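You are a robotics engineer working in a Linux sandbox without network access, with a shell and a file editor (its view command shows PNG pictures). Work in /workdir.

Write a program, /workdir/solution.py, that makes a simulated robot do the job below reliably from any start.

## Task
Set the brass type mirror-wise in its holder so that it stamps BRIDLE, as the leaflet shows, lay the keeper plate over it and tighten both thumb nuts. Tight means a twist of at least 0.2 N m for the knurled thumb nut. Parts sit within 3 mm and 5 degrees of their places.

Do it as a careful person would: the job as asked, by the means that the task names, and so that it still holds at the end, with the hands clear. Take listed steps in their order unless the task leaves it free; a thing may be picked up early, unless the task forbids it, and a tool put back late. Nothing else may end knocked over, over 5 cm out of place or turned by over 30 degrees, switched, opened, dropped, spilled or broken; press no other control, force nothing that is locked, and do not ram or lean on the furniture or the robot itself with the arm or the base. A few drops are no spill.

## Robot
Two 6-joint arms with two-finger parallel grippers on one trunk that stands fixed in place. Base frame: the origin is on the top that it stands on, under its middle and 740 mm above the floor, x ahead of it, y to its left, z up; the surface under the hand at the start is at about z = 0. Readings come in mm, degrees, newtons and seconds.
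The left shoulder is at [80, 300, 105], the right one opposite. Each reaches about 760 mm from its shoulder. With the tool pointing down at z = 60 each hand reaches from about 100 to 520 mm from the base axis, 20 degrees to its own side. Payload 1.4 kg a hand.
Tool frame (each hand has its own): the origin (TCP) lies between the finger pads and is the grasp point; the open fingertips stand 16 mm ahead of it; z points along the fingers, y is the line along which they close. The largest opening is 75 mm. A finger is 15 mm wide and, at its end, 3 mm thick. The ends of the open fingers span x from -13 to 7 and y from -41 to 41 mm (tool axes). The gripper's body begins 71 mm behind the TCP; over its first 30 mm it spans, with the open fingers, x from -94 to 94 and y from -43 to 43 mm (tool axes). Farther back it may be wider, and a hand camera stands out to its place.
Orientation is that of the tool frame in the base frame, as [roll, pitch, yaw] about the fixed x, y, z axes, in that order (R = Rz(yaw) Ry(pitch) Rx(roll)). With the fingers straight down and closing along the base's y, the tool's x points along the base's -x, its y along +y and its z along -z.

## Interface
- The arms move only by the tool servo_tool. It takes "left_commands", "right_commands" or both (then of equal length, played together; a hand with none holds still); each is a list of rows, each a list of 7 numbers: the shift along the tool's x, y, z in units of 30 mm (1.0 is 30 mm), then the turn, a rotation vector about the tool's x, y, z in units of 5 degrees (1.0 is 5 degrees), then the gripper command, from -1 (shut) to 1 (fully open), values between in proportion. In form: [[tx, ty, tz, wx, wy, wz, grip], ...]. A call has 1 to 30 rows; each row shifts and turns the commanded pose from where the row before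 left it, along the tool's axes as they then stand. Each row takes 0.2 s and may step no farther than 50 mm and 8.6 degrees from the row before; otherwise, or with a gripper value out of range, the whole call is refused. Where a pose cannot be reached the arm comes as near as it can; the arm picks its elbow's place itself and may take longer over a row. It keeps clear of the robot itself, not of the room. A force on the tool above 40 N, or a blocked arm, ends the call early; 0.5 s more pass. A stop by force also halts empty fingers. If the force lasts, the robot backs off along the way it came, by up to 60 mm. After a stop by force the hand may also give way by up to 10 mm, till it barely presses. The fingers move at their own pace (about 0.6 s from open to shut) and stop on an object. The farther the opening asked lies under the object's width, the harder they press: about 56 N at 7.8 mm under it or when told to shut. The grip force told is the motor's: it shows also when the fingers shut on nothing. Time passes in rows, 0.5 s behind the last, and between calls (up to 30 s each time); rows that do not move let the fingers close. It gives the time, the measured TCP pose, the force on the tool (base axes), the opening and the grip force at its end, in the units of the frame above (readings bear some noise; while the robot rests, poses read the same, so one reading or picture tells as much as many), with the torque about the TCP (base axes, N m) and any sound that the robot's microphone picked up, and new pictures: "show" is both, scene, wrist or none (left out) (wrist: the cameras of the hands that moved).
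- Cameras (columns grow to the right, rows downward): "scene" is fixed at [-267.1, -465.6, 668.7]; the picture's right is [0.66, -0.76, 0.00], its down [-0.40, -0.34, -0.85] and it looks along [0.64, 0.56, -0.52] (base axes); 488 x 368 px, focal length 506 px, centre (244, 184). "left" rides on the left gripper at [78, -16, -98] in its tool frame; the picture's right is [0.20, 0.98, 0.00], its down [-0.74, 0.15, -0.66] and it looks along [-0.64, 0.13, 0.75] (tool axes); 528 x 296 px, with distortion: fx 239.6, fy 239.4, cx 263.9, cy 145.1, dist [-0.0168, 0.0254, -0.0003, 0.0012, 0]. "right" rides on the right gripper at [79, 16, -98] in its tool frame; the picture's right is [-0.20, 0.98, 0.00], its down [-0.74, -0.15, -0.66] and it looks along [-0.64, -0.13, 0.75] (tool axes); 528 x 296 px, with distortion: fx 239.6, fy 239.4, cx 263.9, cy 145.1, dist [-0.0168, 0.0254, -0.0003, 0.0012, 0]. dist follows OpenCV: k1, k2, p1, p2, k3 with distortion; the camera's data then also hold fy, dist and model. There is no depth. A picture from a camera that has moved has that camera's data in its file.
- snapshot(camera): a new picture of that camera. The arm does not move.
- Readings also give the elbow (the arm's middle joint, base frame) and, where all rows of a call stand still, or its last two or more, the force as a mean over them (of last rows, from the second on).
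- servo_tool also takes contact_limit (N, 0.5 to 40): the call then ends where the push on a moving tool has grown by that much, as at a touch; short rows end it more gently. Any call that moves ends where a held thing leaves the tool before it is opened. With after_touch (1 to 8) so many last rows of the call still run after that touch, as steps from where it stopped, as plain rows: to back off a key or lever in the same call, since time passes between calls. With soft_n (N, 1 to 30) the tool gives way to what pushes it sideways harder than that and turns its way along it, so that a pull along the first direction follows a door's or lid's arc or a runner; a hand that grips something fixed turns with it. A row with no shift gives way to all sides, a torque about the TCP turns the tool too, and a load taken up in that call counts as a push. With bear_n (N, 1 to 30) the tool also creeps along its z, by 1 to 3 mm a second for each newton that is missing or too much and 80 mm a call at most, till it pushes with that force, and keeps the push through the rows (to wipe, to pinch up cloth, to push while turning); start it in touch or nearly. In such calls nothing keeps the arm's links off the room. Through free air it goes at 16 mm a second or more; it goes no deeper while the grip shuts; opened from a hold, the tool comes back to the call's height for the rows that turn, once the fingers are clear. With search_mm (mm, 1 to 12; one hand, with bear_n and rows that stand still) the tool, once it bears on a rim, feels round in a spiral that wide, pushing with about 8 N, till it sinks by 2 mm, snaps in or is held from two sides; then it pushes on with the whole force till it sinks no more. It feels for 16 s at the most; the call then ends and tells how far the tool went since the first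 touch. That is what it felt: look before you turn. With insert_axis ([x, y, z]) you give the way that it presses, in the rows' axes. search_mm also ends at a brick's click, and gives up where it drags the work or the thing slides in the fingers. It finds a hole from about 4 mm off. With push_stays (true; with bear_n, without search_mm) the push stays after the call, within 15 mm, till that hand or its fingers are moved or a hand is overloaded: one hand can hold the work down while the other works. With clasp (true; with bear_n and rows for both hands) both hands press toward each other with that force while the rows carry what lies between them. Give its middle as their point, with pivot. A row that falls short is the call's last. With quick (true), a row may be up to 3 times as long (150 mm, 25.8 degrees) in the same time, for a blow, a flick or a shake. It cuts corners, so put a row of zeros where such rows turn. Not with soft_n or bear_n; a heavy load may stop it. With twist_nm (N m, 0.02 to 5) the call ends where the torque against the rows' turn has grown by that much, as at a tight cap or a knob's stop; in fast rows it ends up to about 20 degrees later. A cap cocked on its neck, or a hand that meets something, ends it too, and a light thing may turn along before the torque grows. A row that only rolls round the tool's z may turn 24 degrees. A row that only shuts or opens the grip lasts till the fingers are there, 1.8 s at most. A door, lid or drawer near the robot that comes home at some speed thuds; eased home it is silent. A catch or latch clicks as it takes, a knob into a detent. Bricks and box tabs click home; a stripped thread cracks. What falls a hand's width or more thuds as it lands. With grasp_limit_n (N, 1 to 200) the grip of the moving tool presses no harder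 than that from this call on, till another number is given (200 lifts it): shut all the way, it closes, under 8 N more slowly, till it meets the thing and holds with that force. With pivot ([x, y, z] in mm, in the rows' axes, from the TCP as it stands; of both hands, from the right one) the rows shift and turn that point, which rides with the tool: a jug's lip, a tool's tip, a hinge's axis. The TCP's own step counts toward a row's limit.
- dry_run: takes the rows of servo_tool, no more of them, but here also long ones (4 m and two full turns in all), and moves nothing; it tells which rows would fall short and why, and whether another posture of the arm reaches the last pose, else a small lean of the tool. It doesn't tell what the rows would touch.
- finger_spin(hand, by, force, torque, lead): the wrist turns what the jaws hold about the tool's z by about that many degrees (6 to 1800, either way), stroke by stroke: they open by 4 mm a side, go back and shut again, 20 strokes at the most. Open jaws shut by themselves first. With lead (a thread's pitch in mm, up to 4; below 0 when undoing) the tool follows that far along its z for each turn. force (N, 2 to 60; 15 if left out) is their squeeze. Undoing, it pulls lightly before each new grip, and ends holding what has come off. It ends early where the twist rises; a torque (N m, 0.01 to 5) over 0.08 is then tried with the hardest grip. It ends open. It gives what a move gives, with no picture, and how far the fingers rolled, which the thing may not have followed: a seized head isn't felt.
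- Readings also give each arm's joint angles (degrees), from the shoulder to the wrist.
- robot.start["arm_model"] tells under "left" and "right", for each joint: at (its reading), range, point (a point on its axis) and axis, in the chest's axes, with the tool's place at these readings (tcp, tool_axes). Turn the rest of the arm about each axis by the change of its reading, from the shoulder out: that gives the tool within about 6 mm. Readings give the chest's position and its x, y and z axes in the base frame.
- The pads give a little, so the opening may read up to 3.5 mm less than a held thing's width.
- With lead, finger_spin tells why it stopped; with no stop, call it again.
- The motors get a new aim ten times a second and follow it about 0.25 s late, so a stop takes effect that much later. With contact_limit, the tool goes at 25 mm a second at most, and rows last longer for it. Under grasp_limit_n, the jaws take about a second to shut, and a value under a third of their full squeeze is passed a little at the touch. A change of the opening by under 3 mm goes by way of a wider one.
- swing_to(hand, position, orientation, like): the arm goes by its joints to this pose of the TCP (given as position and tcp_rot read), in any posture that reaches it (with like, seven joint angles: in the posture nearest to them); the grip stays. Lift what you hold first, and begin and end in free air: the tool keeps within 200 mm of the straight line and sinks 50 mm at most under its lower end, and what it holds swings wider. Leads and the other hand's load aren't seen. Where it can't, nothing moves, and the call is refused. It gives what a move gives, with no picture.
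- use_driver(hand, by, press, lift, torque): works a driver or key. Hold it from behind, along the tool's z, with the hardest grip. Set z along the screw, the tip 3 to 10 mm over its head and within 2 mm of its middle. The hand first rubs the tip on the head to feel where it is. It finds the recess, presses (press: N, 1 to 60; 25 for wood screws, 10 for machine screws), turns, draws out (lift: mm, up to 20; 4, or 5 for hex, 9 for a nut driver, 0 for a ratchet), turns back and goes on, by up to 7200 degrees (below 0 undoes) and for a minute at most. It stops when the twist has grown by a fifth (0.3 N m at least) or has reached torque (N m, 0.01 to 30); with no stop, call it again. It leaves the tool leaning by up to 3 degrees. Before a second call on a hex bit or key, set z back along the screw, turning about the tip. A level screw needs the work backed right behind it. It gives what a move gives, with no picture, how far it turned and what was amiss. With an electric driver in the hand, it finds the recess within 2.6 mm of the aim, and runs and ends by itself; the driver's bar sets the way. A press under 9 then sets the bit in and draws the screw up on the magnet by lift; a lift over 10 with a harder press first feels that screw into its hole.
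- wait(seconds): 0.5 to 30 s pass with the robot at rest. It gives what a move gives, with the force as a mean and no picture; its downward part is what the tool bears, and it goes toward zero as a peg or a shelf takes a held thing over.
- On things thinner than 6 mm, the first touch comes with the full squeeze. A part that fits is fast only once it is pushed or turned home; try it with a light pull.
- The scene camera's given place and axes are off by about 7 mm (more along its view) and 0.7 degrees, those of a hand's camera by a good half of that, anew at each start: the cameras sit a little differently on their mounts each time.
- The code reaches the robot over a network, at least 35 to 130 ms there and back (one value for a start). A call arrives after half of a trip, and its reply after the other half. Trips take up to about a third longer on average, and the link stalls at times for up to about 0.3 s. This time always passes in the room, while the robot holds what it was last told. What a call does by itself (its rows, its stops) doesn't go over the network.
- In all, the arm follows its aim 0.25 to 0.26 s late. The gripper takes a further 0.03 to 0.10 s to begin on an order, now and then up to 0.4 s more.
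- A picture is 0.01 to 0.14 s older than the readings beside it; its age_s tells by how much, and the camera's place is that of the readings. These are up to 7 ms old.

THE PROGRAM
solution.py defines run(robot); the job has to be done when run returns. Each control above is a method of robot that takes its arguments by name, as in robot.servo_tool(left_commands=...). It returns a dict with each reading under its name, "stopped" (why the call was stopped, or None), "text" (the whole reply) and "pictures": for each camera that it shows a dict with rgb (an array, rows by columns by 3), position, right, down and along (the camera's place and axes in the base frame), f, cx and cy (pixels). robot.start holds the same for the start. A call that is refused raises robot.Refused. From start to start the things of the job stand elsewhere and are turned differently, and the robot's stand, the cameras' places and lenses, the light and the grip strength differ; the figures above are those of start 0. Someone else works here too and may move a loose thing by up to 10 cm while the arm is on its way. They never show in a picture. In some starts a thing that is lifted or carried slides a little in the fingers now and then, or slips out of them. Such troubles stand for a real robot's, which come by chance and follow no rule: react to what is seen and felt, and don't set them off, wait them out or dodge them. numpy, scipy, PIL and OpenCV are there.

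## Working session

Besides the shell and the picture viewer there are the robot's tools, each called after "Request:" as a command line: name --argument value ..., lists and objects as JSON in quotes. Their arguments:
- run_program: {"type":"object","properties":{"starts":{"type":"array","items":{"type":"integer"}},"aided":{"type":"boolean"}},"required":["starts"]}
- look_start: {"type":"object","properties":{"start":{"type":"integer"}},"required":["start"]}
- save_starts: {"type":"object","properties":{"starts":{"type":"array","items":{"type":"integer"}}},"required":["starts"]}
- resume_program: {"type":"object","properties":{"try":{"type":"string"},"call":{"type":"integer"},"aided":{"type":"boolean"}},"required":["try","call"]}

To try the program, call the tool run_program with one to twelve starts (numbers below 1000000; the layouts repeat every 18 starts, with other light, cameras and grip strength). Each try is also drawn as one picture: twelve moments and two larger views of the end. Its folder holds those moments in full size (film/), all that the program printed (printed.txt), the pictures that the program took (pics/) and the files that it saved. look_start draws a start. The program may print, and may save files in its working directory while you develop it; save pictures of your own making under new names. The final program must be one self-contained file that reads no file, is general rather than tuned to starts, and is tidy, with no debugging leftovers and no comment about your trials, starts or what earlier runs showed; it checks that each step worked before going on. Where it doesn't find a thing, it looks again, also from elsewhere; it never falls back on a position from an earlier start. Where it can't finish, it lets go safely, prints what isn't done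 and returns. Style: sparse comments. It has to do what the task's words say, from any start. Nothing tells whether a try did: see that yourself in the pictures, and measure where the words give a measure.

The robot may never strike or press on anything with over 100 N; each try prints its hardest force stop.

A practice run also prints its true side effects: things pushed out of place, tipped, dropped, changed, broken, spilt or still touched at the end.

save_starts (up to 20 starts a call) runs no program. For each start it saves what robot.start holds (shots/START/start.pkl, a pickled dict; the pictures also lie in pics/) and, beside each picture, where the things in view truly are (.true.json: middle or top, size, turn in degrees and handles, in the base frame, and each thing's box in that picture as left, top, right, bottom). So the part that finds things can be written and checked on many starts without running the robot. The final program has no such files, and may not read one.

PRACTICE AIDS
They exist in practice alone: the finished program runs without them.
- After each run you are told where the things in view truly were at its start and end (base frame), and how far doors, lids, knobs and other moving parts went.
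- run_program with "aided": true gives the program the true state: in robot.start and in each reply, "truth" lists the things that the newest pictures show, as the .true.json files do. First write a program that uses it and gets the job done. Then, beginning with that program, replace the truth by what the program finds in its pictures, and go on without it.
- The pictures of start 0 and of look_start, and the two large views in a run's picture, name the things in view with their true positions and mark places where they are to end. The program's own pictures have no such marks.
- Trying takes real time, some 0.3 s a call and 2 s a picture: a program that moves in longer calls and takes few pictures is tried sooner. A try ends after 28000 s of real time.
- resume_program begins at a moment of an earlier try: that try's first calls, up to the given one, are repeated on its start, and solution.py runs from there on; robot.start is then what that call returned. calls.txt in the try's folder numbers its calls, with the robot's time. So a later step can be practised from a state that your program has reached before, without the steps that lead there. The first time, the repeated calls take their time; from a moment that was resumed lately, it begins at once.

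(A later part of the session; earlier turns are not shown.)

Request:
run_program --starts '[1,7,12,16,3,13]' --aided true

```text
start 1: the program ran to its end; ended at 473 s after 228 calls; force stops 0; side effects: none; picture: runs/015_start1/film.png
truly, at the start (base frame, mm): brass letter b block middle [438.0, -191.0, 26.0], turned -152.0 degrees; brass letter i block middle [469.0, -106.0, 26.0], turned 14.0 degrees; brass letter d block middle [208.0, 394.0, 26.0], turned -121.0 degrees; brass letter l block middle [342.0, -144.0, 26.0], turned -163.0 degrees; brass letter e block middle [494.0, 256.0, 26.0], turned 88.0 degrees; slotted keeper plate middle [285.0, 185.0, 23.0], turned -90.0 degrees; knurled thumb nut middle [481.0, 148.0, 15.0], turned -114.0 degrees; knurled thumb nut middle [310.0, 26.0, 15.0], turned -30.0 degrees; brass letter t block middle [410.0, 370.0, 26.0], turned -97.0 degrees; steel type holder middle [415.0, 135.0, 28.0], turned -90.0 degrees; brass type work board middle [450.0, 135.0, 10.0], turned -90.0 degrees; brass letter p block middle [270.0, 440.0, 26.0], turned -95.0 degrees; brass type leaflet middle [629.0, 135.0, 142.0], turned -90.0 degrees; coiled belt strap middle [697.0, 276.0, 446.0], turned -113.0 degrees
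truly, at the end (base frame, mm): brass letter b block middle [437.0, -191.0, 26.0], turned -152.0 degrees; brass letter d block middle [208.0, 394.0, 26.0], turned -121.0 degrees; brass letter l block middle [341.0, -144.0, 26.0], turned -164.0 degrees; slotted keeper plate middle [362.0, 128.0, 33.0], turned -118.0 degrees; knurled thumb nut middle [480.0, 148.0, 15.0], turned -114.0 degrees; knurled thumb nut middle [315.0, 38.0, 43.0], turned -32.0 degrees; steel type holder middle [362.0, 127.0, 28.0], turned -118.0 degrees; brass type work board middle [449.0, 135.0, 10.0], turned -90.0 degrees; brass letter h block middle [269.0, -170.0, 26.0], turned -84.0 degrees; brass type leaflet middle [628.0, 135.0, 142.0], turned -90.0 degrees; brass letter t block middle [410.0, 370.0, 26.0], turned -97.0 degrees; brass letter p block middle [270.0, 440.0, 26.0], turned -95.0 degrees
), ([315.0, 38.0, 43.0], -32.0, 0)] [([362.0, 127.0, 28.0], -118.0, 0)] 
    [214] move [ 7.74  2.74 -3.63  1.   -1.73  0.37] -> [-0.65  0.21 -2.67  0.66  0.08 -0.1 ] F [ 1.1 -0.8  0.3] 
    [215] move [ -0.65   0.21 -20.47   0.66   0.08  -0.1 ] -> [-0.61  0.57 -2.32  0.03  0.37  0.18] F [ 1.9 -1.6  0.7] {'contact_limit': 22}
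  [216] pic 38 l 1.2s holder! | nut! | plate!! | rests@289,197,-92 hints b501,261 b464,-99 b424,-167 b333,-125 b416,352
      true nut [([480.0, 148.0, 15.0], -114.0, 0), ([315.0, 38.0, 43.0], -32.0, 0)] [([362.0, 127.0, 28.0], -118.0, 0)] 
    [217] move [-0.93 -0.53 -5.66 -0.17  0.45  0.1 ] -> [-0.07 -0.47  0.91 -0.29  0.18  0.05] F [ 2.5 -1.4  0.4] 
Trying again: the nut was not caught on its stud.
[219] plan_stroke 
    [220] move [ 0.    0.   23.05  0.    0.    0.  ] -> [ 0.56  0.42  4.02 -0.21 -0.22  0.04] F [-0.5  0.8 -0.5] 
  [222] pic 39 l 0.8s holder!! | plate 3.2,5.1,1.0,-1 | rests@289,197,-92 | nut 5.6,6.1,-0.4,0 hints b501,261 b464,-99 b424,-167 b333,-125 b416,352
      true nut [([480.0, 148.0, 15.0], -114.0, 0), ([315.0, 38.0, 43.0], -32.0, 0)] [([362.0, 127.0, 28.0], -118.0, 0)] 
    [223] move [ -0.08  -1.08 -19.89  -0.2   -0.16   0.05] -> [-0.54 -0.67 -2.62  0.18  0.36 -0.03] F [-1.1  1.  -1.1] {'contact_limit': 22}
  [224] pic 40 l 0.6s holder!!! | plate 3.1,5.0,1.0,-1 | rests@289,197,-92 hints b501,261 b464,-99 b424,-167 b333,-125 b416,352
      true nut [([480.0, 148.0, 15.0], -114.0, 0), ([315.0, 38.0, 43.0], -32.0, 0)] [([362.0, 127.0, 28.0], -118.0, 0)] 
    [225] move [-0.38 -0.6  -6.93  0.18  0.32 -0.02] -> [-0.38  0.1  -1.54  0.3   0.39 -0.12] F [-0.1 -0.1 -0.2] 
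Trying again: the nut was not caught on its stud.
[227] plan_stroke 
    [228] move [ 0.    0.   23.12  0.    0.    0.  ] -> [-0.37 -0.98  3.42 -0.24 -0.43 -0.09] F [-1.  -0.3  0. ] 
Traceback (most recent call last):
  File "solution.py", line 1858, in run
    arm, grasp, yaws, aim = job.insist(job.tighten, x); checkpoint(job, 'tight'); print(arm.name, grasp.cost, yaws)
                            ~~~~~~~~~~^^^^^^^^^^^^^^^^
  File "solution.py", line 1722, in insist
    return step(*arguments)
  File "solution.py", line 1697, in tighten
    self.hover(arm, aim(yaws[0]))
                    ~~~^^^^^^^^^
  File "solution.py", line 1693, in aim
    return flat(*nut.pose[:3, 3], heading(self.on_holder(0, 0)) + yaw) @ grasp.pose
                 ^^^^^^^^
AttributeError: 'NoneType' object has no attribute 'pose'
calls 228 real 1377s of which robot 1357s

start 7: the program ran to its end; ended at 2866 s after 1316 calls; force stops 0; side effects: none; picture: runs/015_start7/film.png
truly, at the start (base frame, mm): brass letter b block middle [402.0, 176.0, 26.0], turned -101.0 degrees; brass letter i block middle [532.0, -10.0, 26.0], turned -70.0 degrees; brass letter d block middle [400.0, 93.0, 26.0], turned 118.0 degrees; brass letter l block middle [422.0, -153.0, 26.0], turned 176.0 degrees; brass letter e block middle [461.0, 252.0, 26.0], turned -115.0 degrees; slotted keeper plate middle [335.0, 135.0, 23.0], turned -90.0 degrees; knurled thumb nut middle [390.0, 222.0, 15.0], turned 85.0 degrees; knurled thumb nut middle [478.0, -112.0, 15.0], turned 56.0 degrees; brass letter t block middle [460.0, 320.0, 26.0], turned -97.0 degrees; brass letter h block middle [320.0, -220.0, 26.0], turned -84.0 degrees; brass letter p block middle [320.0, 390.0, 26.0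], turned -95.0 degrees; steel type holder middle [465.0, 85.0, 28.0], turned -90.0 degrees; brass type work board middle [500.0, 85.0, 10.0], turned -90.0 degrees; brass type leaflet middle [679.0, 85.0, 142.0], turned -90.0 degrees
truly, at the end (base frame, mm): brass letter b block middle [402.0, 176.0, 26.0], turned -101.0 degrees; brass letter r block middle [517.0, 406.0, 26.0], turned -179.0 degrees; brass letter i block middle [532.0, -10.0, 26.0], turned -70.0 degrees; brass letter d block middle [400.0, 93.0, 26.0], turned 118.0 degrees; brass letter l block middle [422.0, -153.0, 26.0], turned 175.0 degrees; brass letter e block middle [461.0, 252.0, 26.0], turned -115.0 degrees; slotted keeper plate middle [468.0, 97.0, 33.0], turned 92.0 degrees; knurled thumb nut middle [390.0, 222.0, 15.0], turned 84.0 degrees; knurled thumb nut middle [473.0, -3.0, 43.0], turned 55.0 degrees; steel type holder middle [469.0, 97.0, 28.0], turned -88.0 degrees; brass type work board middle [500.0, 85.0, 10.0], turned -90.0 degrees; brass type leaflet middle [679.0, 85.0, 142.0], turned -90.0 degrees; brass letter h block middle [320.0, -220.0, 26.0], turned -84.0 degrees; brass letter t block middle [460.0, 320.0, 26.0], turned -97.0 degrees; brass letter p block middle [320.0, 390.0, 26.0], turned -95.0 degrees
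.28  0.18 -0.15] F [ 1.4 -0.6  0. ] 
    [1304] move [ 2.45  1.31  0.52 -0.28  0.18 -0.15] -> [ 1.07  0.01  0.41 -0.35  0.02  0.26] F [-0.7  0.5 -0.2] 
   [1306] stopped: stopped in row 15 (left hand): the held thing left the tool; the commanded pose is now the measured one
   [1306] extra: {'stopped in row 15 (left hand)': 'the held thing left the tool; the commanded pose is now the measured one'}
    [1306] press ->  F [-0.7  0.7  0.1] M [-0.04 -0.02 -0.02] {'rest': 1}
stroke 29 rest -0.05 twist -0.02 F [-0.7  0.7  0.1] err [ -4.07  12.62  -6.12   3.27   0.68 -33.64] open 4.2 0.0 z [ 0.49  0.53 28.01] []
   [1308] extra: {'left hand out of reach, approached as far as the arm can': 'row 16 (row 16: joint 4 at its end (1 is at the shoulder); short by 2.0 mm and 7.0 degrees)'}
    [1308] press ->  F [-1.3  1.5 -0.3] M [-0.04 -0.06  0.01] 
  [1309] pic 210 l 0.4s holder -2.4,4.0,0.5,1 | D -2.5,4.9,-0.5,1 | B -2.8,3.1,0.3,1 | nut -0.7,3.8,1.6,0 | plate -2.2,0.1,-0.3,2 | I -0.9,4.4,-0.8,0 hints b452,322
      true nut [([390.0, 222.0, 15.0], 84.0, 0), ([473.0, -3.0, 43.0], 56.0, 0)] [([469.0, 97.0, 28.0], -88.0, 0)] 
    [1310] move [ -9.04  12.59  -9.45   4.25   2.56 -18.  ] -> [ 4.16 -1.84  2.94 -1.13 -0.61 -0.08] F [ 0.7 -2.8  0.1] 
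    [1311] move [ 4.16 -1.84  2.94 -1.13 -0.61 -0.08] -> [ 1.66 -1.95  3.02 -0.48 -0.73  0.25] F [ 0.3 -0.9  0.1] 
    [1312] move [ 1.66 -1.95  3.02 -0.48 -0.73  0.25] -> [-1.2  -0.84 -1.36  0.22  0.08 -0.1 ] F [ 2.8 -4.2  0.6] 
   [1314] stopped: stopped in row 18 (left hand): the held thing left the tool; the commanded pose is now the measured one
   [1314] extra: {'stopped in row 18 (left hand)': 'the held thing left the tool; the commanded pose is now the measured one'}
    [1314] press ->  F [-2.3  0.8 -0.9] M [-0.02 -0.04  0.02] {'rest': 1}
stroke 30 rest -0.08 twist 0.02 F [-2.3  0.8 -0.9] err [-1.63 -3.35 -6.47 -0.19  1.23 -0.28] open 13.9 0.1 z [ 0.52  0.49 28.01] []
    [1316] press ->  F [ 2.3 -1.   0.8] M [ 0.02  0.03 -0.02] 
Traceback (most recent call last):
  File "solution.py", line 1858, in run
    arm, grasp, yaws, aim = job.insist(job.tighten, x); checkpoint(job, 'tight'); print(arm.name, grasp.cost, yaws)
                            ~~~~~~~~~~^^^^^^^^^^^^^^^^
  File "solution.py", line 1722, in insist
    return step(*arguments)
  File "solution.py", line 1717, in tighten
    raise Setback('the nut does not get tight')
<run_path>.Setback: the nut does not get tight
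calls 1316 real 4861s of which robot 4765s

start 12: the program ran to its end; ended at 348 s after 158 calls; force stops 0; side effects: none; picture: runs/015_start12/film.png
truly, at the start (base frame, mm): brass letter b block middle [318.0, -234.0, 26.0], turned 134.0 degrees; brass letter r block middle [351.0, 424.0, 26.0], turned -66.0 degrees; brass letter i block middle [156.0, -111.0, 26.0], turned -107.0 degrees; brass letter d block middle [154.0, 306.0, 26.0], turned 64.0 degrees; brass letter l block middle [435.0, -172.0, 26.0], turned -26.0 degrees; brass letter e block middle [299.0, 76.0, 26.0], turned 1.0 degrees; slotted keeper plate middle [235.0, 185.0, 23.0], turned -90.0 degrees; knurled thumb nut middle [300.0, 357.0, 15.0], turned 135.0 degrees; knurled thumb nut middle [147.0, -25.0, 15.0], turned 67.0 degrees; brass letter t block middle [360.0, 370.0, 26.0], turned -97.0 degrees; steel type holder middle [365.0, 135.0, 28.0], turned -90.0 degrees; brass type work board middle [400.0, 135.0, 10.0], turned -90.0 degrees; brass type leaflet middle [579.0, 135.0, 142.0], turned -90.0 degrees; brass letter h block middle [220.0, -170.0, 26.0], turned -84.0 degrees; coiled belt strap middle [647.0, 276.0, 446.0], turned -113.0 degrees; coiled belt strap middle [647.0, 370.0, 449.0], turned 180.0 degrees
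truly, at the end (base frame, mm): brass letter r block middle [351.0, 424.0, 26.0], turned -66.0 degrees; brass letter i block middle [156.0, -111.0, 26.0], turned -107.0 degrees; brass letter d block middle [154.0, 306.0, 26.0], turned 64.0 degrees; brass letter e block middle [299.0, 76.0, 26.0], turned 1.0 degrees; slotted keeper plate middle [344.0, 128.0, 33.0], turned -78.0 degrees; knurled thumb nut middle [322.0, 226.0, 43.0], turned 42.0 degrees; knurled thumb nut middle [147.0, -25.0, 15.0], turned 67.0 degrees; steel type holder middle [343.0, 129.0, 28.0], turned -78.0 degrees; brass type work board middle [400.0, 135.0, 10.0], turned -90.0 degrees; brass letter t block middle [360.0, 370.0, 26.0], turned -97.0 degrees; brass type leaflet middle [579.0, 135.0, 142.0], turned -90.0 degrees; brass letter p block middle [220.0, 440.0, 26.0], turned -95.0 degrees
142] move [ 3.23 -1.16 -2.43 -0.16 -0.11 -0.06] -> [ 5.3   1.2  -2.24  0.06 -0.59  0.46] F [4.1 4.9 2.1] 
    [143] move [ 5.3   1.2  -2.24  0.06 -0.59  0.46] -> [ 4.52  2.61 -1.8   0.27 -0.63  0.36] F [3.3 5.5 2.6] 
    [144] move [ 4.52  2.61 -1.8   0.27 -0.63  0.36] -> [ 3.27  4.57  1.19  1.11 -1.08  0.48] F [1.5 4.1 2.7] 
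    [145] move [ 3.27  4.57  1.19  1.11 -1.08  0.48] -> [ 2.85  4.68  1.21  1.16 -0.86  0.47] F [2.1 4.  2.9] 
Trying again: the nut was not caught on its stud.
[147] plan_stroke 
    [148] move [ 0.    0.   25.15  0.    0.    0.  ] -> [17.76  2.3   8.76 -0.04 -4.86  0.44] F [-0.6  0.7 -0.6] 
    [149] move [ 0.    0.   10.53  0.    0.    0.  ] -> [ 2.67 -0.49 -1.58 -0.09 -0.45  0.04] F [-0.4 -0.3 -0.5] 
  [151] pic 28 l 0.6s leaflet@485,139,-90 | plate 3.3,4.7,-0.4,-1 | rests@237,191,-90 | T 3.7,5.5,0.0,-2 | nut! hints b432,-168 b159,-102 b299,94 b159,311
      true nut [([322.0, 226.0, 43.0], 42.0, 0), ([147.0, -25.0, 15.0], 67.0, 0)] [([343.0, 129.0, 28.0], -78.0, 0)] 
    [152] move [ 1.99  4.66 -3.07  1.41 -0.27  0.38] -> [-0.46 -0.6  -1.11 -0.16  0.2  -0.02] F [0.1 0.1 0.5] 
    [153] move [ -0.46  -0.6  -19.41  -0.16   0.2   -0.02] -> [-0.35 -0.96 -1.48 -0.11  0.42 -0.03] F [-0.4  0.2  0.7] {'contact_limit': 22}
  [154] pic 29 l 0.6s leaflet@485,139,-90 | plate 3.4,4.7,-0.4,-1 | rests@237,191,-90 | T 3.7,5.5,0.0,-2 hints b432,-168 b159,-102 b299,94 b159,311
      true nut [([322.0, 226.0, 43.0], 42.0, 0), ([147.0, -25.0, 15.0], 67.0, 0)] [([343.0, 129.0, 28.0], -78.0, 0)] 
    [155] move [ 0.06 -0.71 -5.54 -0.06  0.29 -0.09] -> [ 1.07 -0.65  1.    0.03 -0.11 -0.07] F [-1.9  0.4 -0.7] 
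Trying again: the nut was not caught on its stud.
[157] plan_stroke 
    [158] move [ 0.    0.   24.59  0.    0.    0.  ] -> [-0.65 -0.31  1.47 -0.08 -0.12  0.01] F [ 0.8 -0.8  0.6] 
Traceback (most recent call last):
  File "solution.py", line 1858, in run
    arm, grasp, yaws, aim = job.insist(job.tighten, x); checkpoint(job, 'tight'); print(arm.name, grasp.cost, yaws)
                            ~~~~~~~~~~^^^^^^^^^^^^^^^^
  File "solution.py", line 1722, in insist
    return step(*arguments)
  File "solution.py", line 1697, in tighten
    self.hover(arm, aim(yaws[0]))
                    ~~~^^^^^^^^^
  File "solution.py", line 1693, in aim
    return flat(*nut.pose[:3, 3], heading(self.on_holder(0, 0)) + yaw) @ grasp.pose
                 ^^^^^^^^
AttributeError: 'NoneType' object has no attribute 'pose'
calls 158 real 954s of which robot 938s

start 16: the program ran to its end; ended at 518 s after 399 calls; force stops 0; side effects: ty nut0 is still touched; picture: runs/015_start16/film.png
truly, at the start (base frame, mm): brass letter b block middle [375.0, -146.0, 26.0], turned -2.0 degrees; brass letter r block middle [266.0, 293.0, 26.0], turned 138.0 degrees; brass letter i block middle [540.0, -49.0, 26.0], turned -47.0 degrees; brass letter d block middle [390.0, 297.0, 26.0], turned -103.0 degrees; brass letter l block middle [260.0, 80.0, 26.0], turned -53.0 degrees; brass letter e block middle [443.0, 492.0, 26.0], turned -112.0 degrees; slotted keeper plate middle [335.0, 185.0, 23.0], turned -90.0 degrees; knurled thumb nut middle [511.0, 293.0, 15.0], turned -66.0 degrees; knurled thumb nut middle [369.0, -234.0, 15.0], turned 87.0 degrees; brass letter t block middle [460.0, 370.0, 26.0], turned -97.0 degrees; brass letter h block middle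 [320.0, -170.0, 26.0], turned -84.0 degrees; brass letter p block middle [320.0, 440.0, 26.0], turned -95.0 degrees; steel type holder middle [465.0, 135.0, 28.0], turned -90.0 degrees; brass type work board middle [500.0, 135.0, 10.0], turned -90.0 degrees; brass type leaflet middle [679.0, 135.0, 142.0], turned -90.0 degrees
truly, at the end (base frame, mm): brass letter b block middle [375.0, -146.0, 26.0], turned -2.0 degrees; brass letter r block middle [266.0, 293.0, 26.0], turned 138.0 degrees; brass letter d block middle [390.0, 297.0, 26.0], turned -103.0 degrees; brass letter l block middle [260.0, 80.0, 26.0], turned -53.0 degrees; brass letter e block middle [443.0, 492.0, 26.0], turned -112.0 degrees; slotted keeper plate middle [464.0, 136.0, 33.0], turned -90.0 degrees; knurled thumb nut middle [467.0, 34.0, 63.0], turned -69.0 degrees; knurled thumb nut middle [369.0, -234.0, 15.0], turned 87.0 degrees; steel type holder middle [464.0, 135.0, 28.0], turned -90.0 degrees; brass type work board middle [500.0, 135.0, 10.0], turned -90.0 degrees; brass type leaflet middle [678.0, 135.0, 142.0], turned -90.0 degrees; brass letter h block middle [320.0, -170.0, 26.0], turned -84.0 degrees; brass letter t block middle [460.0, 370.0, 26.0], turned -97.0 degrees; brass letter p block middle [320.0, 440.0, 26.0], turned -95.0 degrees
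[383] pic 48 l 0.2s holder 6.3,4.1,-0.7,-0 | nut* 5.1,3.7,-0.2,0 | plate 6.4,4.7,0.1,-0 | rests@340,191,-91 hints b536,-42 b469,370 b293,301 b315,441
      true nut [([466.0, 35.0, 61.0], -69.0, 1), ([369.0, -234.0, 15.0], 87.0, 0)] [([464.0, 136.0, 28.0], -90.0, 0)] nut [101.46   1.33  46.06] rot [ 0.71 -0.33 74.72]
    [384] move [-1.08  1.36 -7.06  0.33  0.71  0.29] -> [ 0.29  0.23 -4.15  0.11  0.27  0.09] F [ 0.1 -0.7  0.4] 
    [385] move [ 0.29  0.23 -4.15  0.11  0.27  0.09] -> [ 1.47  0.31  0.37 -0.06  0.01  0.25] F [-1.5  0.6 -0.2] 
    [386] move [ 1.47  0.31  0.37 -0.06  0.01  0.25] -> [-0.22  0.13 -0.52  0.09  0.17  0.11] F [-0.3  0.2 -0.2] 
    [387] press -> nut [99.84  0.94 34.  ] rot [ 0.17 -0.09 74.99] F [ 2.6 -0.4  4.9] M [ 0.26  0.42 -0.18] 
    [388] press -> nut [99.84  0.84 34.1 ] rot [ 0.17 -0.09 74.99] F [1.8 0.2 3.3] M [ 0.21  0.38 -0.19] 
    [389] press -> nut [99.8   0.81 34.39] rot [ 0.12 -0.28 74.99] F [ 4.3 -0.7  0.6] M [-0.02  0.45 -0.13] 
    [391] move [ 0.  0. 10.  0.  0.  0.] -> [-1.12  0.61  3.11  0.08  0.28  0.04] F [-0.9 -1.2 -0.3] 
    [392] move [-2.12  0.14  2.85  0.31  0.22 -0.  ] -> [ 2.12 -0.77  2.84 -0.31 -0.63 -0.1 ] F [-0.6  0.4 -0.9] 
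    [393] move [ 2.12 -0.77  2.84 -0.31 -0.63 -0.1 ] -> [-0.79  0.12 -2.03  0.13 -0.13 -0.22] F [-2.3  0.7 -1.3] 
  [394] pic 49 l 0.2s holder 6.3,5.1,-0.7,-0 | nut* 5.9,3.9,0.1,0 | plate 6.4,4.7,0.1,-0 | rests@340,191,-91 hints b536,-42 b469,370 b293,301 b315,441
      true nut [([465.0, 36.0, 61.0], -69.0, 0), ([369.0, -234.0, 15.0], 87.0, 0)] [([464.0, 135.0, 28.0], -90.0, 0)] nut [100.22   1.05  46.39] rot [-0.07 -0.15 75.19]
    [395] move [-1.03  0.17 -7.38  0.15 -0.08 -0.19] -> [ 0.66 -0.08  1.01 -0.19 -0.19 -0.04] F [ 1.9 -0.8 -0.4] 
    [396] press -> nut [100.46   0.12  34.06] rot [ 0.02 -0.18 74.9 ] F [ 2.1 -0.5  3.4] M [ 0.18  0.38 -0.14] 
    [397] press -> nut [100.47   0.04  34.17] rot [ 0.11 -0.2  74.82] F [-0.9  1.1 -0.3] M [-0.08  0.37 -0.11] 
    [399] move [ 0.  0. 10.  0.  0.  0.] -> [-2.04  1.51 -3.27  0.13  0.47  0.1 ] F [-0.2  0.6 -1. ] 
Traceback (most recent call last):
  File "solution.py", line 1857, in run
    job.insist(job.set_nut, x); checkpoint(job, 'nut')
    ~~~~~~~~~~^^^^^^^^^^^^^^^^
  File "solution.py", line 1722, in insist
    return step(*arguments)
  File "solution.py", line 1671, in set_nut
    raise Setback('the nut did not go onto its stud')
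<run_path>.Setback: the nut did not go onto its stud
calls 399 real 1776s of which robot 1761s

start 3: the program ran to its end; ended at 446 s after 223 calls; force stops 0; side effects: none; picture: runs/015_start3/film.png
truly, at the start (base frame, mm): brass letter b block middle [352.0, 105.0, 26.0], turned -80.0 degrees; brass letter r block middle [492.0, 451.0, 26.0], turned -101.0 degrees; brass letter i block middle [287.0, -223.0, 26.0], turned -108.0 degrees; brass letter d block middle [194.0, 343.0, 26.0], turned -13.0 degrees; brass letter l block middle [244.0, 17.0, 26.0], turned -85.0 degrees; brass letter e block middle [504.0, 161.0, 26.0], turned -173.0 degrees; slotted keeper plate middle [285.0, 185.0, 23.0], turned -90.0 degrees; knurled thumb nut middle [362.0, 497.0, 15.0], turned 95.0 degrees; knurled thumb nut middle [193.0, 44.0, 15.0], turned -158.0 degrees; brass letter t block middle [410.0, 370.0, 26.0], turned -97.0 degrees; steel type holder middle [415.0, 135.0, 28.0], turned -90.0 degrees; brass type work board middle [450.0, 135.0, 10.0], turned -90.0 degrees; brass letter p block middle [270.0, 440.0, 26.0], turned -95.0 degrees; brass type leaflet middle [629.0, 135.0, 142.0], turned -90.0 degrees
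truly, at the end (base frame, mm): brass letter b block middle [331.0, 115.0, 26.0], turned -89.0 degrees; brass letter r block middle [492.0, 451.0, 26.0], turned -101.0 degrees; brass letter i block middle [287.0, -223.0, 26.0], turned -108.0 degrees; brass letter d block middle [194.0, 343.0, 26.0], turned -13.0 degrees; brass letter l block middle [244.0, 17.0, 26.0], turned -85.0 degrees; brass letter e block middle [504.0, 161.0, 26.0], turned -173.0 degrees; slotted keeper plate middle [385.0, 134.0, 33.0], turned -107.0 degrees; knurled thumb nut middle [357.0, 38.0, 43.0], turned 108.0 degrees; knurled thumb nut middle [193.0, 44.0, 15.0], turned -158.0 degrees; brass letter p block middle [270.0, 440.0, 26.0], turned -95.0 degrees; brass letter t block middle [410.0, 370.0, 26.0], turned -97.0 degrees; brass letter h block middle [270.0, -170.0, 26.0], turned -84.0 degrees; steel type holder middle [385.0, 134.0, 28.0], turned -106.0 degrees; brass type work board middle [450.0, 135.0, 10.0], turned -90.0 degrees
-2.07 13.78 -5.59  3.48  0.75 -0.06] -> [-3.48 11.97 -5.27  3.07  0.93 -0.19] F [ 6.8 -6.2  2.5] 
    [212] move [-3.48 11.97 -5.27  3.07  0.93 -0.19] -> [-3.17 11.09 -4.88  2.77  1.31 -0.29] F [ 5.8 -5.   2.9] 
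    [213] move [-3.17 11.09 -4.88  2.77  1.31 -0.29] -> [-4.29  9.37 -4.79  2.71  1.39 -0.29] F [ 6.  -7.7  2.6] 
    [214] move [-4.29  9.37 -4.79  2.71  1.39 -0.29] -> [-4.35  9.   -4.96  2.18  1.73 -0.03] F [ 6.6 -9.9  4.5] 
Trying again: the nut was not caught on its stud.
[216] plan_stroke 
   [217] extra: {'left hand out of reach, approached as far as the arm can': 'row 2 (row 2: joint 4 at its end (1 is at the shoulder); short by 9.0 mm and 0.0 degrees)'}
    [217] move [ 0.    0.   20.31  0.    0.    0.  ] -> [-0.43  0.02 20.25 -0.7  -1.07 -0.02] F [ 5.9 -9.1  1. ] 
   [218] extra: {'left hand out of reach, approached as far as the arm can': 'row 1 (row 1: joint 4 at its end (1 is at the shoulder); short by 18.0 mm and 0.0 degrees)'}
    [218] move [ 0.    0.   19.75  0.    0.    0.  ] -> [ 0.1  -0.1  19.86 -0.08 -0.06 -0.02] F [ 6.1 -8.1 -0.5] 
   [219] extra: {'left hand out of reach, approached as far as the arm can': 'row 1 (row 1: joint 4 at its end (1 is at the shoulder); short by 18.0 mm and 0.0 degrees)'}
    [219] move [ 0.    0.   19.82  0.    0.    0.  ] -> [-0.11 -0.3  19.21  0.08  0.06  0.12] F [  7.4 -10.1  -0.7] 
   [220] extra: {'left hand out of reach, approached as far as the arm can': 'row 1 (row 1: joint 4 at its end (1 is at the shoulder); short by 18.0 mm and 0.0 degrees)'}
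    [220] move [ 0.    0.   19.25  0.    0.    0.  ] -> [-0.   -0.   19.55 -0.   -0.    0.  ] F [ 5.9 -8.3 -1.6] 
   [221] extra: {'left hand out of reach, approached as far as the arm can': 'row 1 (row 1: joint 4 at its end (1 is at the shoulder); short by 12.0 mm and 1.0 degrees)'}
Traceback (most recent call last):
  File "solution.py", line 1858, in run
    arm, grasp, yaws, aim = job.insist(job.tighten, x); checkpoint(job, 'tight'); print(arm.name, grasp.cost, yaws)
                            ~~~~~~~~~~^^^^^^^^^^^^^^^^
  File "solution.py", line 1722, in insist
    return step(*arguments)
  File "solution.py", line 1697, in tighten
    self.hover(arm, aim(yaws[0]))
                    ~~~^^^^^^^^^
  File "solution.py", line 1693, in aim
    return flat(*nut.pose[:3, 3], heading(self.on_holder(0, 0)) + yaw) @ grasp.pose
                 ^^^^^^^^
AttributeError: 'NoneType' object has no attribute 'pose'
calls 223 real 1241s of which robot 1225s

start 13: the program ran to its end; ended at 39 s after 20 calls; force stops 0; side effects: none; picture: runs/015_start13/film.png
truly, at the start (base frame, mm): brass letter b block middle [254.0, -139.0, 26.0], turned 109.0 degrees; brass letter r block middle [359.0, 461.0, 26.0], turned -55.0 degrees; brass letter i block middle [522.0, -170.0, 26.0], turned -124.0 degrees; brass letter d block middle [499.0, 468.0, 26.0], turned 22.0 degrees; brass letter l block middle [510.0, -230.0, 26.0], turned 86.0 degrees; brass letter e block middle [518.0, 258.0, 26.0], turned -82.0 degrees; slotted keeper plate middle [335.0, 135.0, 23.0], turned -90.0 degrees; knurled thumb nut middle [276.0, 309.0, 15.0], turned 15.0 degrees; knurled thumb nut middle [284.0, 25.0, 15.0], turned -97.0 degrees; brass letter t block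 middle [460.0, 320.0, 26.0], turned -97.0 degrees; brass letter h block middle [320.0, -220.0, 26.0], turned -84.0 degrees; brass letter p block middle [320.0, 390.0, 26.0], turned -95.0 degrees; steel type holder middle [465.0, 85.0, 28.0], turned -90.0 degrees; brass type work board middle [500.0, 85.0, 10.0], turned -90.0 degrees; brass type leaflet middle [679.0, 85.0, 142.0], turned -90.0 degrees
truly, at the end (base frame, mm): brass letter b block middle [254.0, -139.0, 26.0], turned 109.0 degrees; brass letter r block middle [359.0, 461.0, 26.0], turned -55.0 degrees; brass letter i block middle [522.0, -170.0, 26.0], turned -124.0 degrees; brass letter d block middle [499.0, 468.0, 26.0], turned 22.0 degrees; brass letter l block middle [510.0, -230.0, 26.0], turned 86.0 degrees; brass letter e block middle [518.0, 258.0, 26.0], turned -81.0 degrees; slotted keeper plate middle [386.0, 109.0, 19.0], turned -88.0 degrees; knurled thumb nut middle [276.0, 309.0, 15.0], turned 15.0 degrees; knurled thumb nut middle [284.0, 25.0, 15.0], turned -97.0 degrees; brass letter h block middle [320.0, -220.0, 26.0], turned -84.0 degrees; steel type holder middle [465.0, 85.0, 28.0], turned -90.0 degrees; brass type work board middle [500.0, 85.0, 10.0], turned -90.0 degrees; brass letter t block middle [460.0, 320.0, 26.0], turned -97.0 degrees; brass letter p block middle [320.0, 390.0, 26.0], turned -95.0 degrees; brass type leaflet middle [679.0, 85.0, 142.0], turned -90.0 degrees
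 ] F [-0.2  0.   0. ] 
    [15] move [ 0.    0.   45.68  0.    0.    0.  ] -> [ 0.19 -0.84  7.45 -0.47 -0.72 -0.07] F [ 0.1  0.5 -3.1] 
    [16] move [0.  0.  8.7 0.  0.  0. ] -> [-0.13  0.13  0.58 -0.09 -0.11  0.11] F [-0.3  0.3 -2.2] 
   [17] stopped: stopped in row 6 (left hand): the held thing left the tool; the commanded pose is now the measured one
   [17] extra: {'stopped in row 6 (left hand)': 'the held thing left the tool; the commanded pose is now the measured one'}
Trying again: the plate slipped out of the hand.
  [20] pic 6 l 0.6s holder 3.3,4.0,-0.7,-0 | rests@338,139,-90 | nut 2.4,3.8,-0.2,0 | nut 2.2,3.9,-0.2,0 | plate 2.9,3.7,0.4,0 hints p476,81 b461,321 b511,-220 b521,-164 b324,377
      true plate [([386.0, 109.0, 19.0], -88.0, 11)] [([465.0, 85.0, 28.0], -90.0, 0)] 
[20] choose_grasp 
Trying again: no hand can reach the place of the plate.
[20] choose_grasp 
Trying again: no hand can reach the place of the plate.
[20] choose_grasp 
Trying again: no hand can reach the place of the plate.
[20] choose_grasp 
Trying again: no hand can reach the place of the plate.
[20] choose_grasp 
Trying again: no hand can reach the place of the plate.
[20] choose_grasp 
Trying again: no hand can reach the place of the plate.
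[20] choose_grasp 
Traceback (most recent call last):
  File "solution.py", line 1854, in run
    job.watch = 'plate'; job.insist(job.lay_plate); checkpoint(job, 'plate')
                         ~~~~~~~~~~^^^^^^^^^^^^^^^
  File "solution.py", line 1722, in insist
    return step(*arguments)
  File "solution.py", line 1624, in lay_plate
    arm, place = self.fetch(self.find_plate, lambda: [self.on_holder(0, PLATE_SEAT, yaw) for yaw in (0, 180)])
                 ~~~~~~~~~~^^^^^^^^^^^^^^^^^^^^^^^^^^^^^^^^^^^^^^^^^^^^^^^^^^^^^^^^^^^^^^^^^^^^^^^^^^^^^^^^^^^
  File "solution.py", line 1543, in fetch
    if not thing.hand and not self.pick(thing, *self.choose_grasp(thing, places())):
                                                ~~~~~~~~~~~~~~~~~^^^^^^^^^^^^^^^^^
  File "solution.py", line 1816, in g
    print(f'[{REC.n}] {name}', show(*a, **k)); t = time.time() - REC.inside; r = f(self, *a, **k); t = time.time() - REC.inside - t
                                                                                 ~^^^^^^^^^^^^^^^
  File "solution.py", line 1453, in choose_grasp
    raise Setback(f'no hand can reach the place of {thing.title}')
<run_path>.Setback: no hand can reach the place of the plate
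calls 20 real 85s of which robot 79s
```

```bash
cd /workdir; for s in 1 12; do echo == $s; grep -E "stroke|true nut|Trying|stopped:|checkpoint" runs/015_start$s/printed.txt | cut -c1-230 | head -62; done
```

```text
== 1
== checkpoint 32 plate
      true nut [([481.0, 148.0, 15.0], -114.0, 0), ([310.0, 26.0, 15.0], -30.0, 0)] [([415.0, 135.0, 28.0], -90.0, 0)] 
      true nut [([481.0, 148.0, 15.0], -114.0, 0), ([416.0, 37.0, 77.0], 12.0, 1)] [([415.0, 135.0, 28.0], -90.0, 0)] nut [98.77  1.97 61.76] rot [  0.24  -1.03 134.9 ]
      true nut [([481.0, 148.0, 15.0], -114.0, 0), ([415.0, 36.0, 60.0], 13.0, 1)] [([415.0, 135.0, 28.0], -90.0, 0)] nut [99.89  0.36 44.24] rot [  0.16   0.06 135.13]
      true nut [([481.0, 148.0, 15.0], -114.0, 0), ([415.0, 35.0, 49.0], 12.0, 0)] [([415.0, 135.0, 28.0], -90.0, 0)] 
== checkpoint 52 nut
[52] plan_stroke 
      true nut [([481.0, 148.0, 15.0], -114.0, 0), ([415.0, 35.0, 49.0], 12.0, 0)] [([415.0, 135.0, 28.0], -90.0, 0)] 
      true nut [([481.0, 148.0, 15.0], -114.0, 0), ([415.0, 35.0, 49.0], 12.0, 0)] [([415.0, 135.0, 28.0], -90.0, 0)] 
stroke 0 rest 0.02 twist 0.01 F [ 2.1  0.3 -0.5] err [-0.37  0.67 -0.18  0.36 -0.03 -0.83] open 26.0 16.3 z [ 0.58  0.06 33.8 ] []
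      true nut [([481.0, 148.0, 15.0], -114.0, 0), ([415.0, 35.0, 49.0], -156.0, 0)] [([415.0, 135.0, 28.0], -90.0, 0)] 
stroke 1 rest 0.01 twist 0.02 F [-0.4  1.8 -3.5] err [-0.25 -0.49  0.3   0.19 -0.18 -0.46] open 26.8 15.7 z [ 0.6   0.1  33.28] []
      true nut [([481.0, 148.0, 15.0], -114.0, 0), ([415.0, 35.0, 48.0], 37.0, 0)] [([415.0, 135.0, 28.0], -90.0, 0)] 
stroke 2 rest 0.0 twist 0.06 F [-0.8  0.6  0.5] err [ 0.24  1.03  0.89  0.37 -0.08 -0.68] open 26.1 16.4 z [ 0.62  0.1  32.81] []
      true nut [([481.0, 148.0, 15.0], -114.0, 0), ([415.0, 35.0, 48.0], -122.0, 0)] [([415.0, 135.0, 28.0], -90.0, 0)] 
stroke 3 rest -0.05 twist -0.01 F [ 3.1 -1.7  0. ] err [ 0.39  1.22 -1.46  0.12  0.1  -0.67] open 26.6 15.9 z [ 0.61  0.12 32.35] []
      true nut [([481.0, 148.0, 15.0], -114.0, 0), ([415.0, 35.0, 47.0], 70.0, 0)] [([415.0, 135.0, 28.0], -90.0, 0)] 
stroke 4 rest -0.05 twist 0.03 F [ 3.  -2.3  1.4] err [-0.1   0.5  -1.09  0.39  0.14 -0.59] open 26.0 16.0 z [ 0.62  0.13 31.88] []
      true nut [([481.0, 148.0, 15.0], -114.0, 0), ([415.0, 35.0, 47.0], -93.0, 0)] [([415.0, 135.0, 28.0], -90.0, 0)] 
stroke 5 rest 0.01 twist 0.02 F [-1.  -2.2  0. ] err [-0.59  0.21  0.34  0.44 -0.4  -0.8 ] open 25.9 15.9 z [ 0.62  0.14 31.42] []
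      true nut [([481.0, 148.0, 15.0], -114.0, 0), ([415.0, 35.0, 46.0], 97.0, 0)] [([415.0, 135.0, 28.0], -90.0, 0)] 
stroke 6 rest -0.02 twist 0.02 F [-1.3  0.8  1. ] err [-0.17  0.5   0.45  0.61 -0.17 -0.64] open 26.6 16.3 z [ 0.62  0.14 30.95] []
      true nut [([481.0, 148.0, 15.0], -114.0, 0), ([415.0, 35.0, 46.0], -71.0, 0)] [([415.0, 135.0, 28.0], -90.0, 0)] 
stroke 7 rest 0.02 twist 0.03 F [ 3.3 -1.9  1. ] err [ 0.48  1.59  2.3   0.51 -0.47 -0.78] open 25.8 16.1 z [ 0.62  0.14 30.49] []
      true nut [([481.0, 148.0, 15.0], -114.0, 0), ([415.0, 35.0, 45.0], 129.0, 0)] [([415.0, 135.0, 28.0], -90.0, 0)] 
stroke 8 rest -0.04 twist 0.03 F [ 0.5 -0.7 -1.1] err [ 0.3   1.15  0.74 -0.17 -0.2  -0.65] open 26.5 16.3 z [ 0.63  0.14 30.04] []
      true nut [([481.0, 148.0, 15.0], -114.0, 0), ([415.0, 35.0, 45.0], -39.0, 0)] [([415.0, 135.0, 28.0], -90.0, 0)] 
stroke 9 rest -0.05 twist 0.04 F [-0.9  0.2  0.5] err [-1.07 -1.34  0.13 -0.03 -0.31 -0.64] open 26.3 16.3 z [ 0.64  0.14 29.58] []
      true nut [([481.0, 148.0, 15.0], -114.0, 0), ([415.0, 35.0, 44.0], 156.0, 0)] [([415.0, 135.0, 28.0], -90.0, 0)] 
stroke 10 rest 0.04 twist -0.02 F [ 2.3 -1.4  0.4] err [ 0.06  0.31 -2.38  0.5  -0.1  -0.22] open 25.8 15.7 z [ 0.65  0.14 29.12] []
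      true nut [([481.0, 148.0, 15.0], -114.0, 0), ([415.0, 35.0, 44.0], -12.0, 0)] [([415.0, 135.0, 28.0], -90.0, 0)] 
stroke 11 rest -0.03 twist 0.03 F [ 1.6 -1.8  0.4] err [ 0.93  1.9   0.37  0.44 -0.19 -0.8 ] open 26.6 16.0 z [ 0.65  0.12 28.67] []
      true nut [([481.0, 148.0, 15.0], -114.0, 0), ([415.0, 35.0, 43.0], -180.0, 0)] [([415.0, 135.0, 28.0], -90.0, 0)] 
stroke 12 rest 0.02 twist 0.06 F [ 2.1 -0.6  0.4] err [-0.54 -0.3  -0.42  0.62  0.05 -0.85] open 25.7 15.9 z [ 0.68  0.1  28.23] []
      true nut [([481.0, 148.0, 15.0], -114.0, 0), ([415.0, 35.0, 43.0], 22.0, 0)] [([415.0, 135.0, 28.0], -90.0, 0)] 
   [130] stopped: stopped in row 14 (left hand): the held thing left the tool; the commanded pose is now the measured one
stroke 13 rest 0.01 twist 0.01 F [ 3.2 -1.5  0.3] err [-10.38  16.16  -3.35   5.18  -0.37 -76.33] open 8.8 0.1 z [ 0.7   0.08 28.01] []
      true nut [([481.0, 148.0, 15.0], -114.0, 0), ([415.0, 35.0, 43.0], 5.0, 0)] [([415.0, 135.0, 28.0], -90.0, 0)] 
   [140] stopped: stopped in row 14 (left hand): the held thing left the tool; the commanded pose is now the measured one
stroke 14 rest -0.03 twist -0.01 F [-3.   2.3 -1.8] err [ -3.88   7.14  -0.03   2.08  -0.88 -91.11] open 11.8 0.2 z [ 3.28 -2.9  28.04] []
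      true nut [([481.0, 148.0, 15.0], -114.0, 0), ([399.0, 34.0, 43.0], -2.0, 0)] [([407.0, 133.0, 28.0], -95.0, 0)] 
   [150] stopped: stopped in row 20 (left hand): the held thing left the tool; the commanded pose is now the measured one
stroke 15 rest -0.04 twist 0.02 F [-2.   1.4  0.1] err [  5.13  17.15   0.13   2.39  -0.72 -31.54] open 10.7 0.1 z [-0.51 -0.91 27.72] []
      true nut [([481.0, 148.0, 15.0], -114.0, 0), ([397.0, 33.0, 43.0], -6.0, 0)] [([406.0, 133.0, 28.0], -95.0, 0)] 
Trying again: the nut was not caught on its stud.
[160] plan_stroke 
      true nut [([481.0, 148.0, 15.0], -114.0, 0), ([365.0, 36.0, 43.0], -15.0, 0)] [([389.0, 133.0, 28.0], -104.0, 0)] 
      true nut [([481.0, 148.0, 15.0], -114.0, 0), ([365.0, 36.0, 43.0], -15.0, 0)] [([389.0, 133.0, 28.0], -104.0, 0)] 
Trying again: the nut was not caught on its stud.
[174] plan_stroke 
      true nut [([481.0, 148.0, 15.0], -114.0, 0), ([361.0, 37.0, 43.0], -16.0, 0)] [([387.0, 133.0, 28.0], -105.0, 0)] 
      true nut [([481.0, 148.0, 15.0], -114.0, 0), ([361.0, 37.0, 43.0], -16.0, 0)] [([387.0, 133.0, 28.0], -105.0, 0)] 
stroke 0 rest 0.08 twist 0.09 F [ 1.1 -1.5  1.6] err [ 1.82  0.07  2.41  0.08 -0.63 -1.17] open 26.5 19.0 z [ 1.55 -3.15 27.76] []
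      true nut [([481.0, 148.0, 15.0], -114.0, 0), ([361.0, 37.0, 43.0], -18.0, 0)] [([387.0, 133.0, 28.0], -105.0, 0)] 
   [199] stopped: stopped in row 21 (left hand): the held thing left the tool; the commanded pose is now the measured one
stroke 1 rest -0.08 twist 0.0 F [-1.7  1.3 -0.5] err [ -1.26  18.39  -1.03   4.53  -2.48 -68.48] open 6.4 0.1 z [ 1.65 -2.3  28.03] []
      true nut [([481.0, 148.0, 15.0], -114.0, 0), ([361.0, 37.0, 43.0], -19.0, 0)] [([387.0, 133.0, 28.0], -105.0, 0)] 
Trying again: the nut was not caught on its stud.
[209] plan_stroke 
      true nut [([480.0, 148.0, 15.0], -114.0, 0), ([315.0, 38.0, 43.0], -32.0, 0)] [([362.0, 127.0, 28.0], -118.0, 0)] 
      true nut [([480.0, 148.0, 15.0], -114.0, 0), ([315.0, 38.0, 43.0], -32.0, 0)] [([362.0, 127.0, 28.0], -118.0, 0)] 
Trying again: the nut was not caught on its stud.
== 12
== checkpoint 46 plate
      true nut [([300.0, 357.0, 15.0], 135.0, 0), ([147.0, -25.0, 15.0], 66.0, 0)] [([365.0, 135.0, 28.0], -90.0, 0)] 
      true nut [([300.0, 357.0, 15.0], 135.0, 0), ([147.0, -25.0, 15.0], 66.0, 0)] [([365.0, 135.0, 28.0], -90.0, 0)] 
      true nut [([365.0, 237.0, 72.0], 46.0, 1), ([147.0, -25.0, 15.0], 66.0, 0)] [([365.0, 135.0, 28.0], -90.0, 0)] nut [-101.45   -0.28   55.79] rot [0.29 0.48 0.25]
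      true nut [([365.0, 236.0, 60.0], 45.0, 0), ([147.0, -25.0, 15.0], 66.0, 0)] [([365.0, 135.0, 28.0], -90.0, 0)] nut [-100.18   -0.44   42.86] rot [ 0.02  0.35 -0.15]
      true nut [([365.0, 235.0, 49.0], 46.0, 0), ([147.0, -25.0, 15.0], 67.0, 0)] [([365.0, 135.0, 28.0], -90.0, 0)] 
== checkpoint 66 nut
[66] plan_stroke 
      true nut [([365.0, 235.0, 49.0], 46.0, 0), ([147.0, -25.0, 15.0], 67.0, 0)] [([365.0, 135.0, 28.0], -90.0, 0)] 
      true nut [([365.0, 235.0, 49.0], 46.0, 0), ([147.0, -25.0, 15.0], 67.0, 0)] [([365.0, 135.0, 28.0], -90.0, 0)] 
stroke 0 rest 0.02 twist 0.05 F [ 0.9 -0.1  0.6] err [-0.88 -1.28  1.22 -0.3  -0.59 -0.57] open 26.9 16.7 z [-0.52  0.11 33.6 ] []
      true nut [([365.0, 235.0, 48.0], 174.0, 0), ([147.0, -25.0, 15.0], 66.0, 0)] [([365.0, 135.0, 28.0], -90.0, 0)] 
stroke 1 rest 0.0 twist 0.04 F [ 1.5 -0.6 -0.3] err [-0.38 -0.75  0.16 -0.03  0.07 -0.5 ] open 26.1 16.4 z [-0.44  0.13 32.87] []
      true nut [([365.0, 235.0, 48.0], -57.0, 0), ([147.0, -25.0, 15.0], 66.0, 0)] [([365.0, 135.0, 28.0], -90.0, 0)] 
stroke 2 rest 0.04 twist 0.02 F [-0.2  0.5  0.9] err [ 0.27  0.24 -0.21 -0.57  0.39 -0.47] open 26.7 16.4 z [-0.38  0.16 32.18] []
      true nut [([365.0, 235.0, 47.0], 73.0, 0), ([147.0, -25.0, 15.0], 66.0, 0)] [([365.0, 135.0, 28.0], -90.0, 0)] 
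stroke 3 rest 0.01 twist 0.02 F [ 0.8 -0.8  0.2] err [-0.57 -1.19 -1.06 -0.32  0.04 -0.77] open 26.3 16.3 z [-0.34  0.16 31.5 ] []
      true nut [([365.0, 235.0, 46.0], -160.0, 0), ([147.0, -25.0, 15.0], 66.0, 0)] [([365.0, 135.0, 28.0], -90.0, 0)] 
stroke 4 rest -0.01 twist 0.02 F [ 0.8 -0.4  0.8] err [ 0.64 -0.17  0.89 -0.09 -0.15 -0.58] open 25.9 16.3 z [-0.32  0.16 30.82] []
      true nut [([366.0, 235.0, 46.0], -23.0, 0), ([147.0, -25.0, 15.0], 66.0, 0)] [([365.0, 135.0, 28.0], -90.0, 0)] 
stroke 5 rest -0.01 twist 0.01 F [ 0.7  0.5 -0.4] err [-0.06 -0.88  1.1  -0.25 -0.05 -0.37] open 26.7 16.3 z [-0.31  0.15 30.14] []
      true nut [([366.0, 235.0, 45.0], 107.0, 0), ([147.0, -25.0, 15.0], 66.0, 0)] [([365.0, 135.0, 28.0], -90.0, 0)] 
stroke 6 rest 0.0 twist 0.01 F [-0.8  0.9  1.2] err [ 0.55  0.28 -0.45  0.05 -0.15 -0.48] open 25.8 16.6 z [-0.3   0.14 29.46] []
      true nut [([366.0, 235.0, 45.0], -126.0, 0), ([147.0, -25.0, 15.0], 66.0, 0)] [([365.0, 135.0, 28.0], -90.0, 0)] 
stroke 7 rest -0.02 twist -0.04 F [0.6 0.8 0.4] err [-0.06 -0.63  0.06 -0.18  0.55 -0.68] open 26.3 15.4 z [-0.3   0.14 28.79] []
      true nut [([366.0, 235.0, 44.0], 6.0, 0), ([147.0, -25.0, 15.0], 66.0, 0)] [([365.0, 135.0, 28.0], -90.0, 0)] 
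stroke 8 rest 0.02 twist 0.03 F [ 0.3 -0.3  0.8] err [ 0.15 -0.88  0.01 -0.14  0.26 -0.68] open 26.7 16.5 z [-0.27  0.15 28.13] []
      true nut [([366.0, 235.0, 43.0], 133.0, 0), ([147.0, -25.0, 15.0], 66.0, 0)] [([365.0, 135.0, 28.0], -90.0, 0)] 
stroke 9 rest -0.04 twist 0.1 F [ 0.5 -0.1  1.3] err [ 0.16 -0.35  0.29  0.14  0.19 -1.39] open 26.8 19.9 z [-0.23  0.16 27.97] []
      true nut [([366.0, 235.0, 43.0], 31.0, 0), ([147.0, -25.0, 15.0], 66.0, 0)] [([365.0, 135.0, 28.0], -90.0, 0)] 
   [137] stopped: stopped in row 30 (left hand): the held thing left the tool; the commanded pose is now the measured one
stroke 10 rest 0.01 twist 0.04 F [-1.8  0.1 -1.1] err [ 10.05  16.63   0.65   3.66  -3.08 -15.76] open 0.0 0.0 z [-0.18  0.17 27.97] []
      true nut [([365.0, 235.0, 43.0], 30.0, 0), ([147.0, -25.0, 15.0], 66.0, 0)] [([365.0, 135.0, 28.0], -90.0, 0)] 
Trying again: the nut was not caught on its stud.
[147] plan_stroke 
      true nut [([322.0, 226.0, 43.0], 42.0, 0), ([147.0, -25.0, 15.0], 67.0, 0)] [([343.0, 129.0, 28.0], -78.0, 0)] 
      true nut [([322.0, 226.0, 43.0], 42.0, 0), ([147.0, -25.0, 15.0], 67.0, 0)] [([343.0, 129.0, 28.0], -78.0, 0)] 
Trying again: the nut was not caught on its stud.
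[157] plan_stroke 
    arm, grasp, yaws, aim = job.insist(job.tighten, x); checkpoint(job, 'tight'); print(arm.name, grasp.cost, yaws)
```

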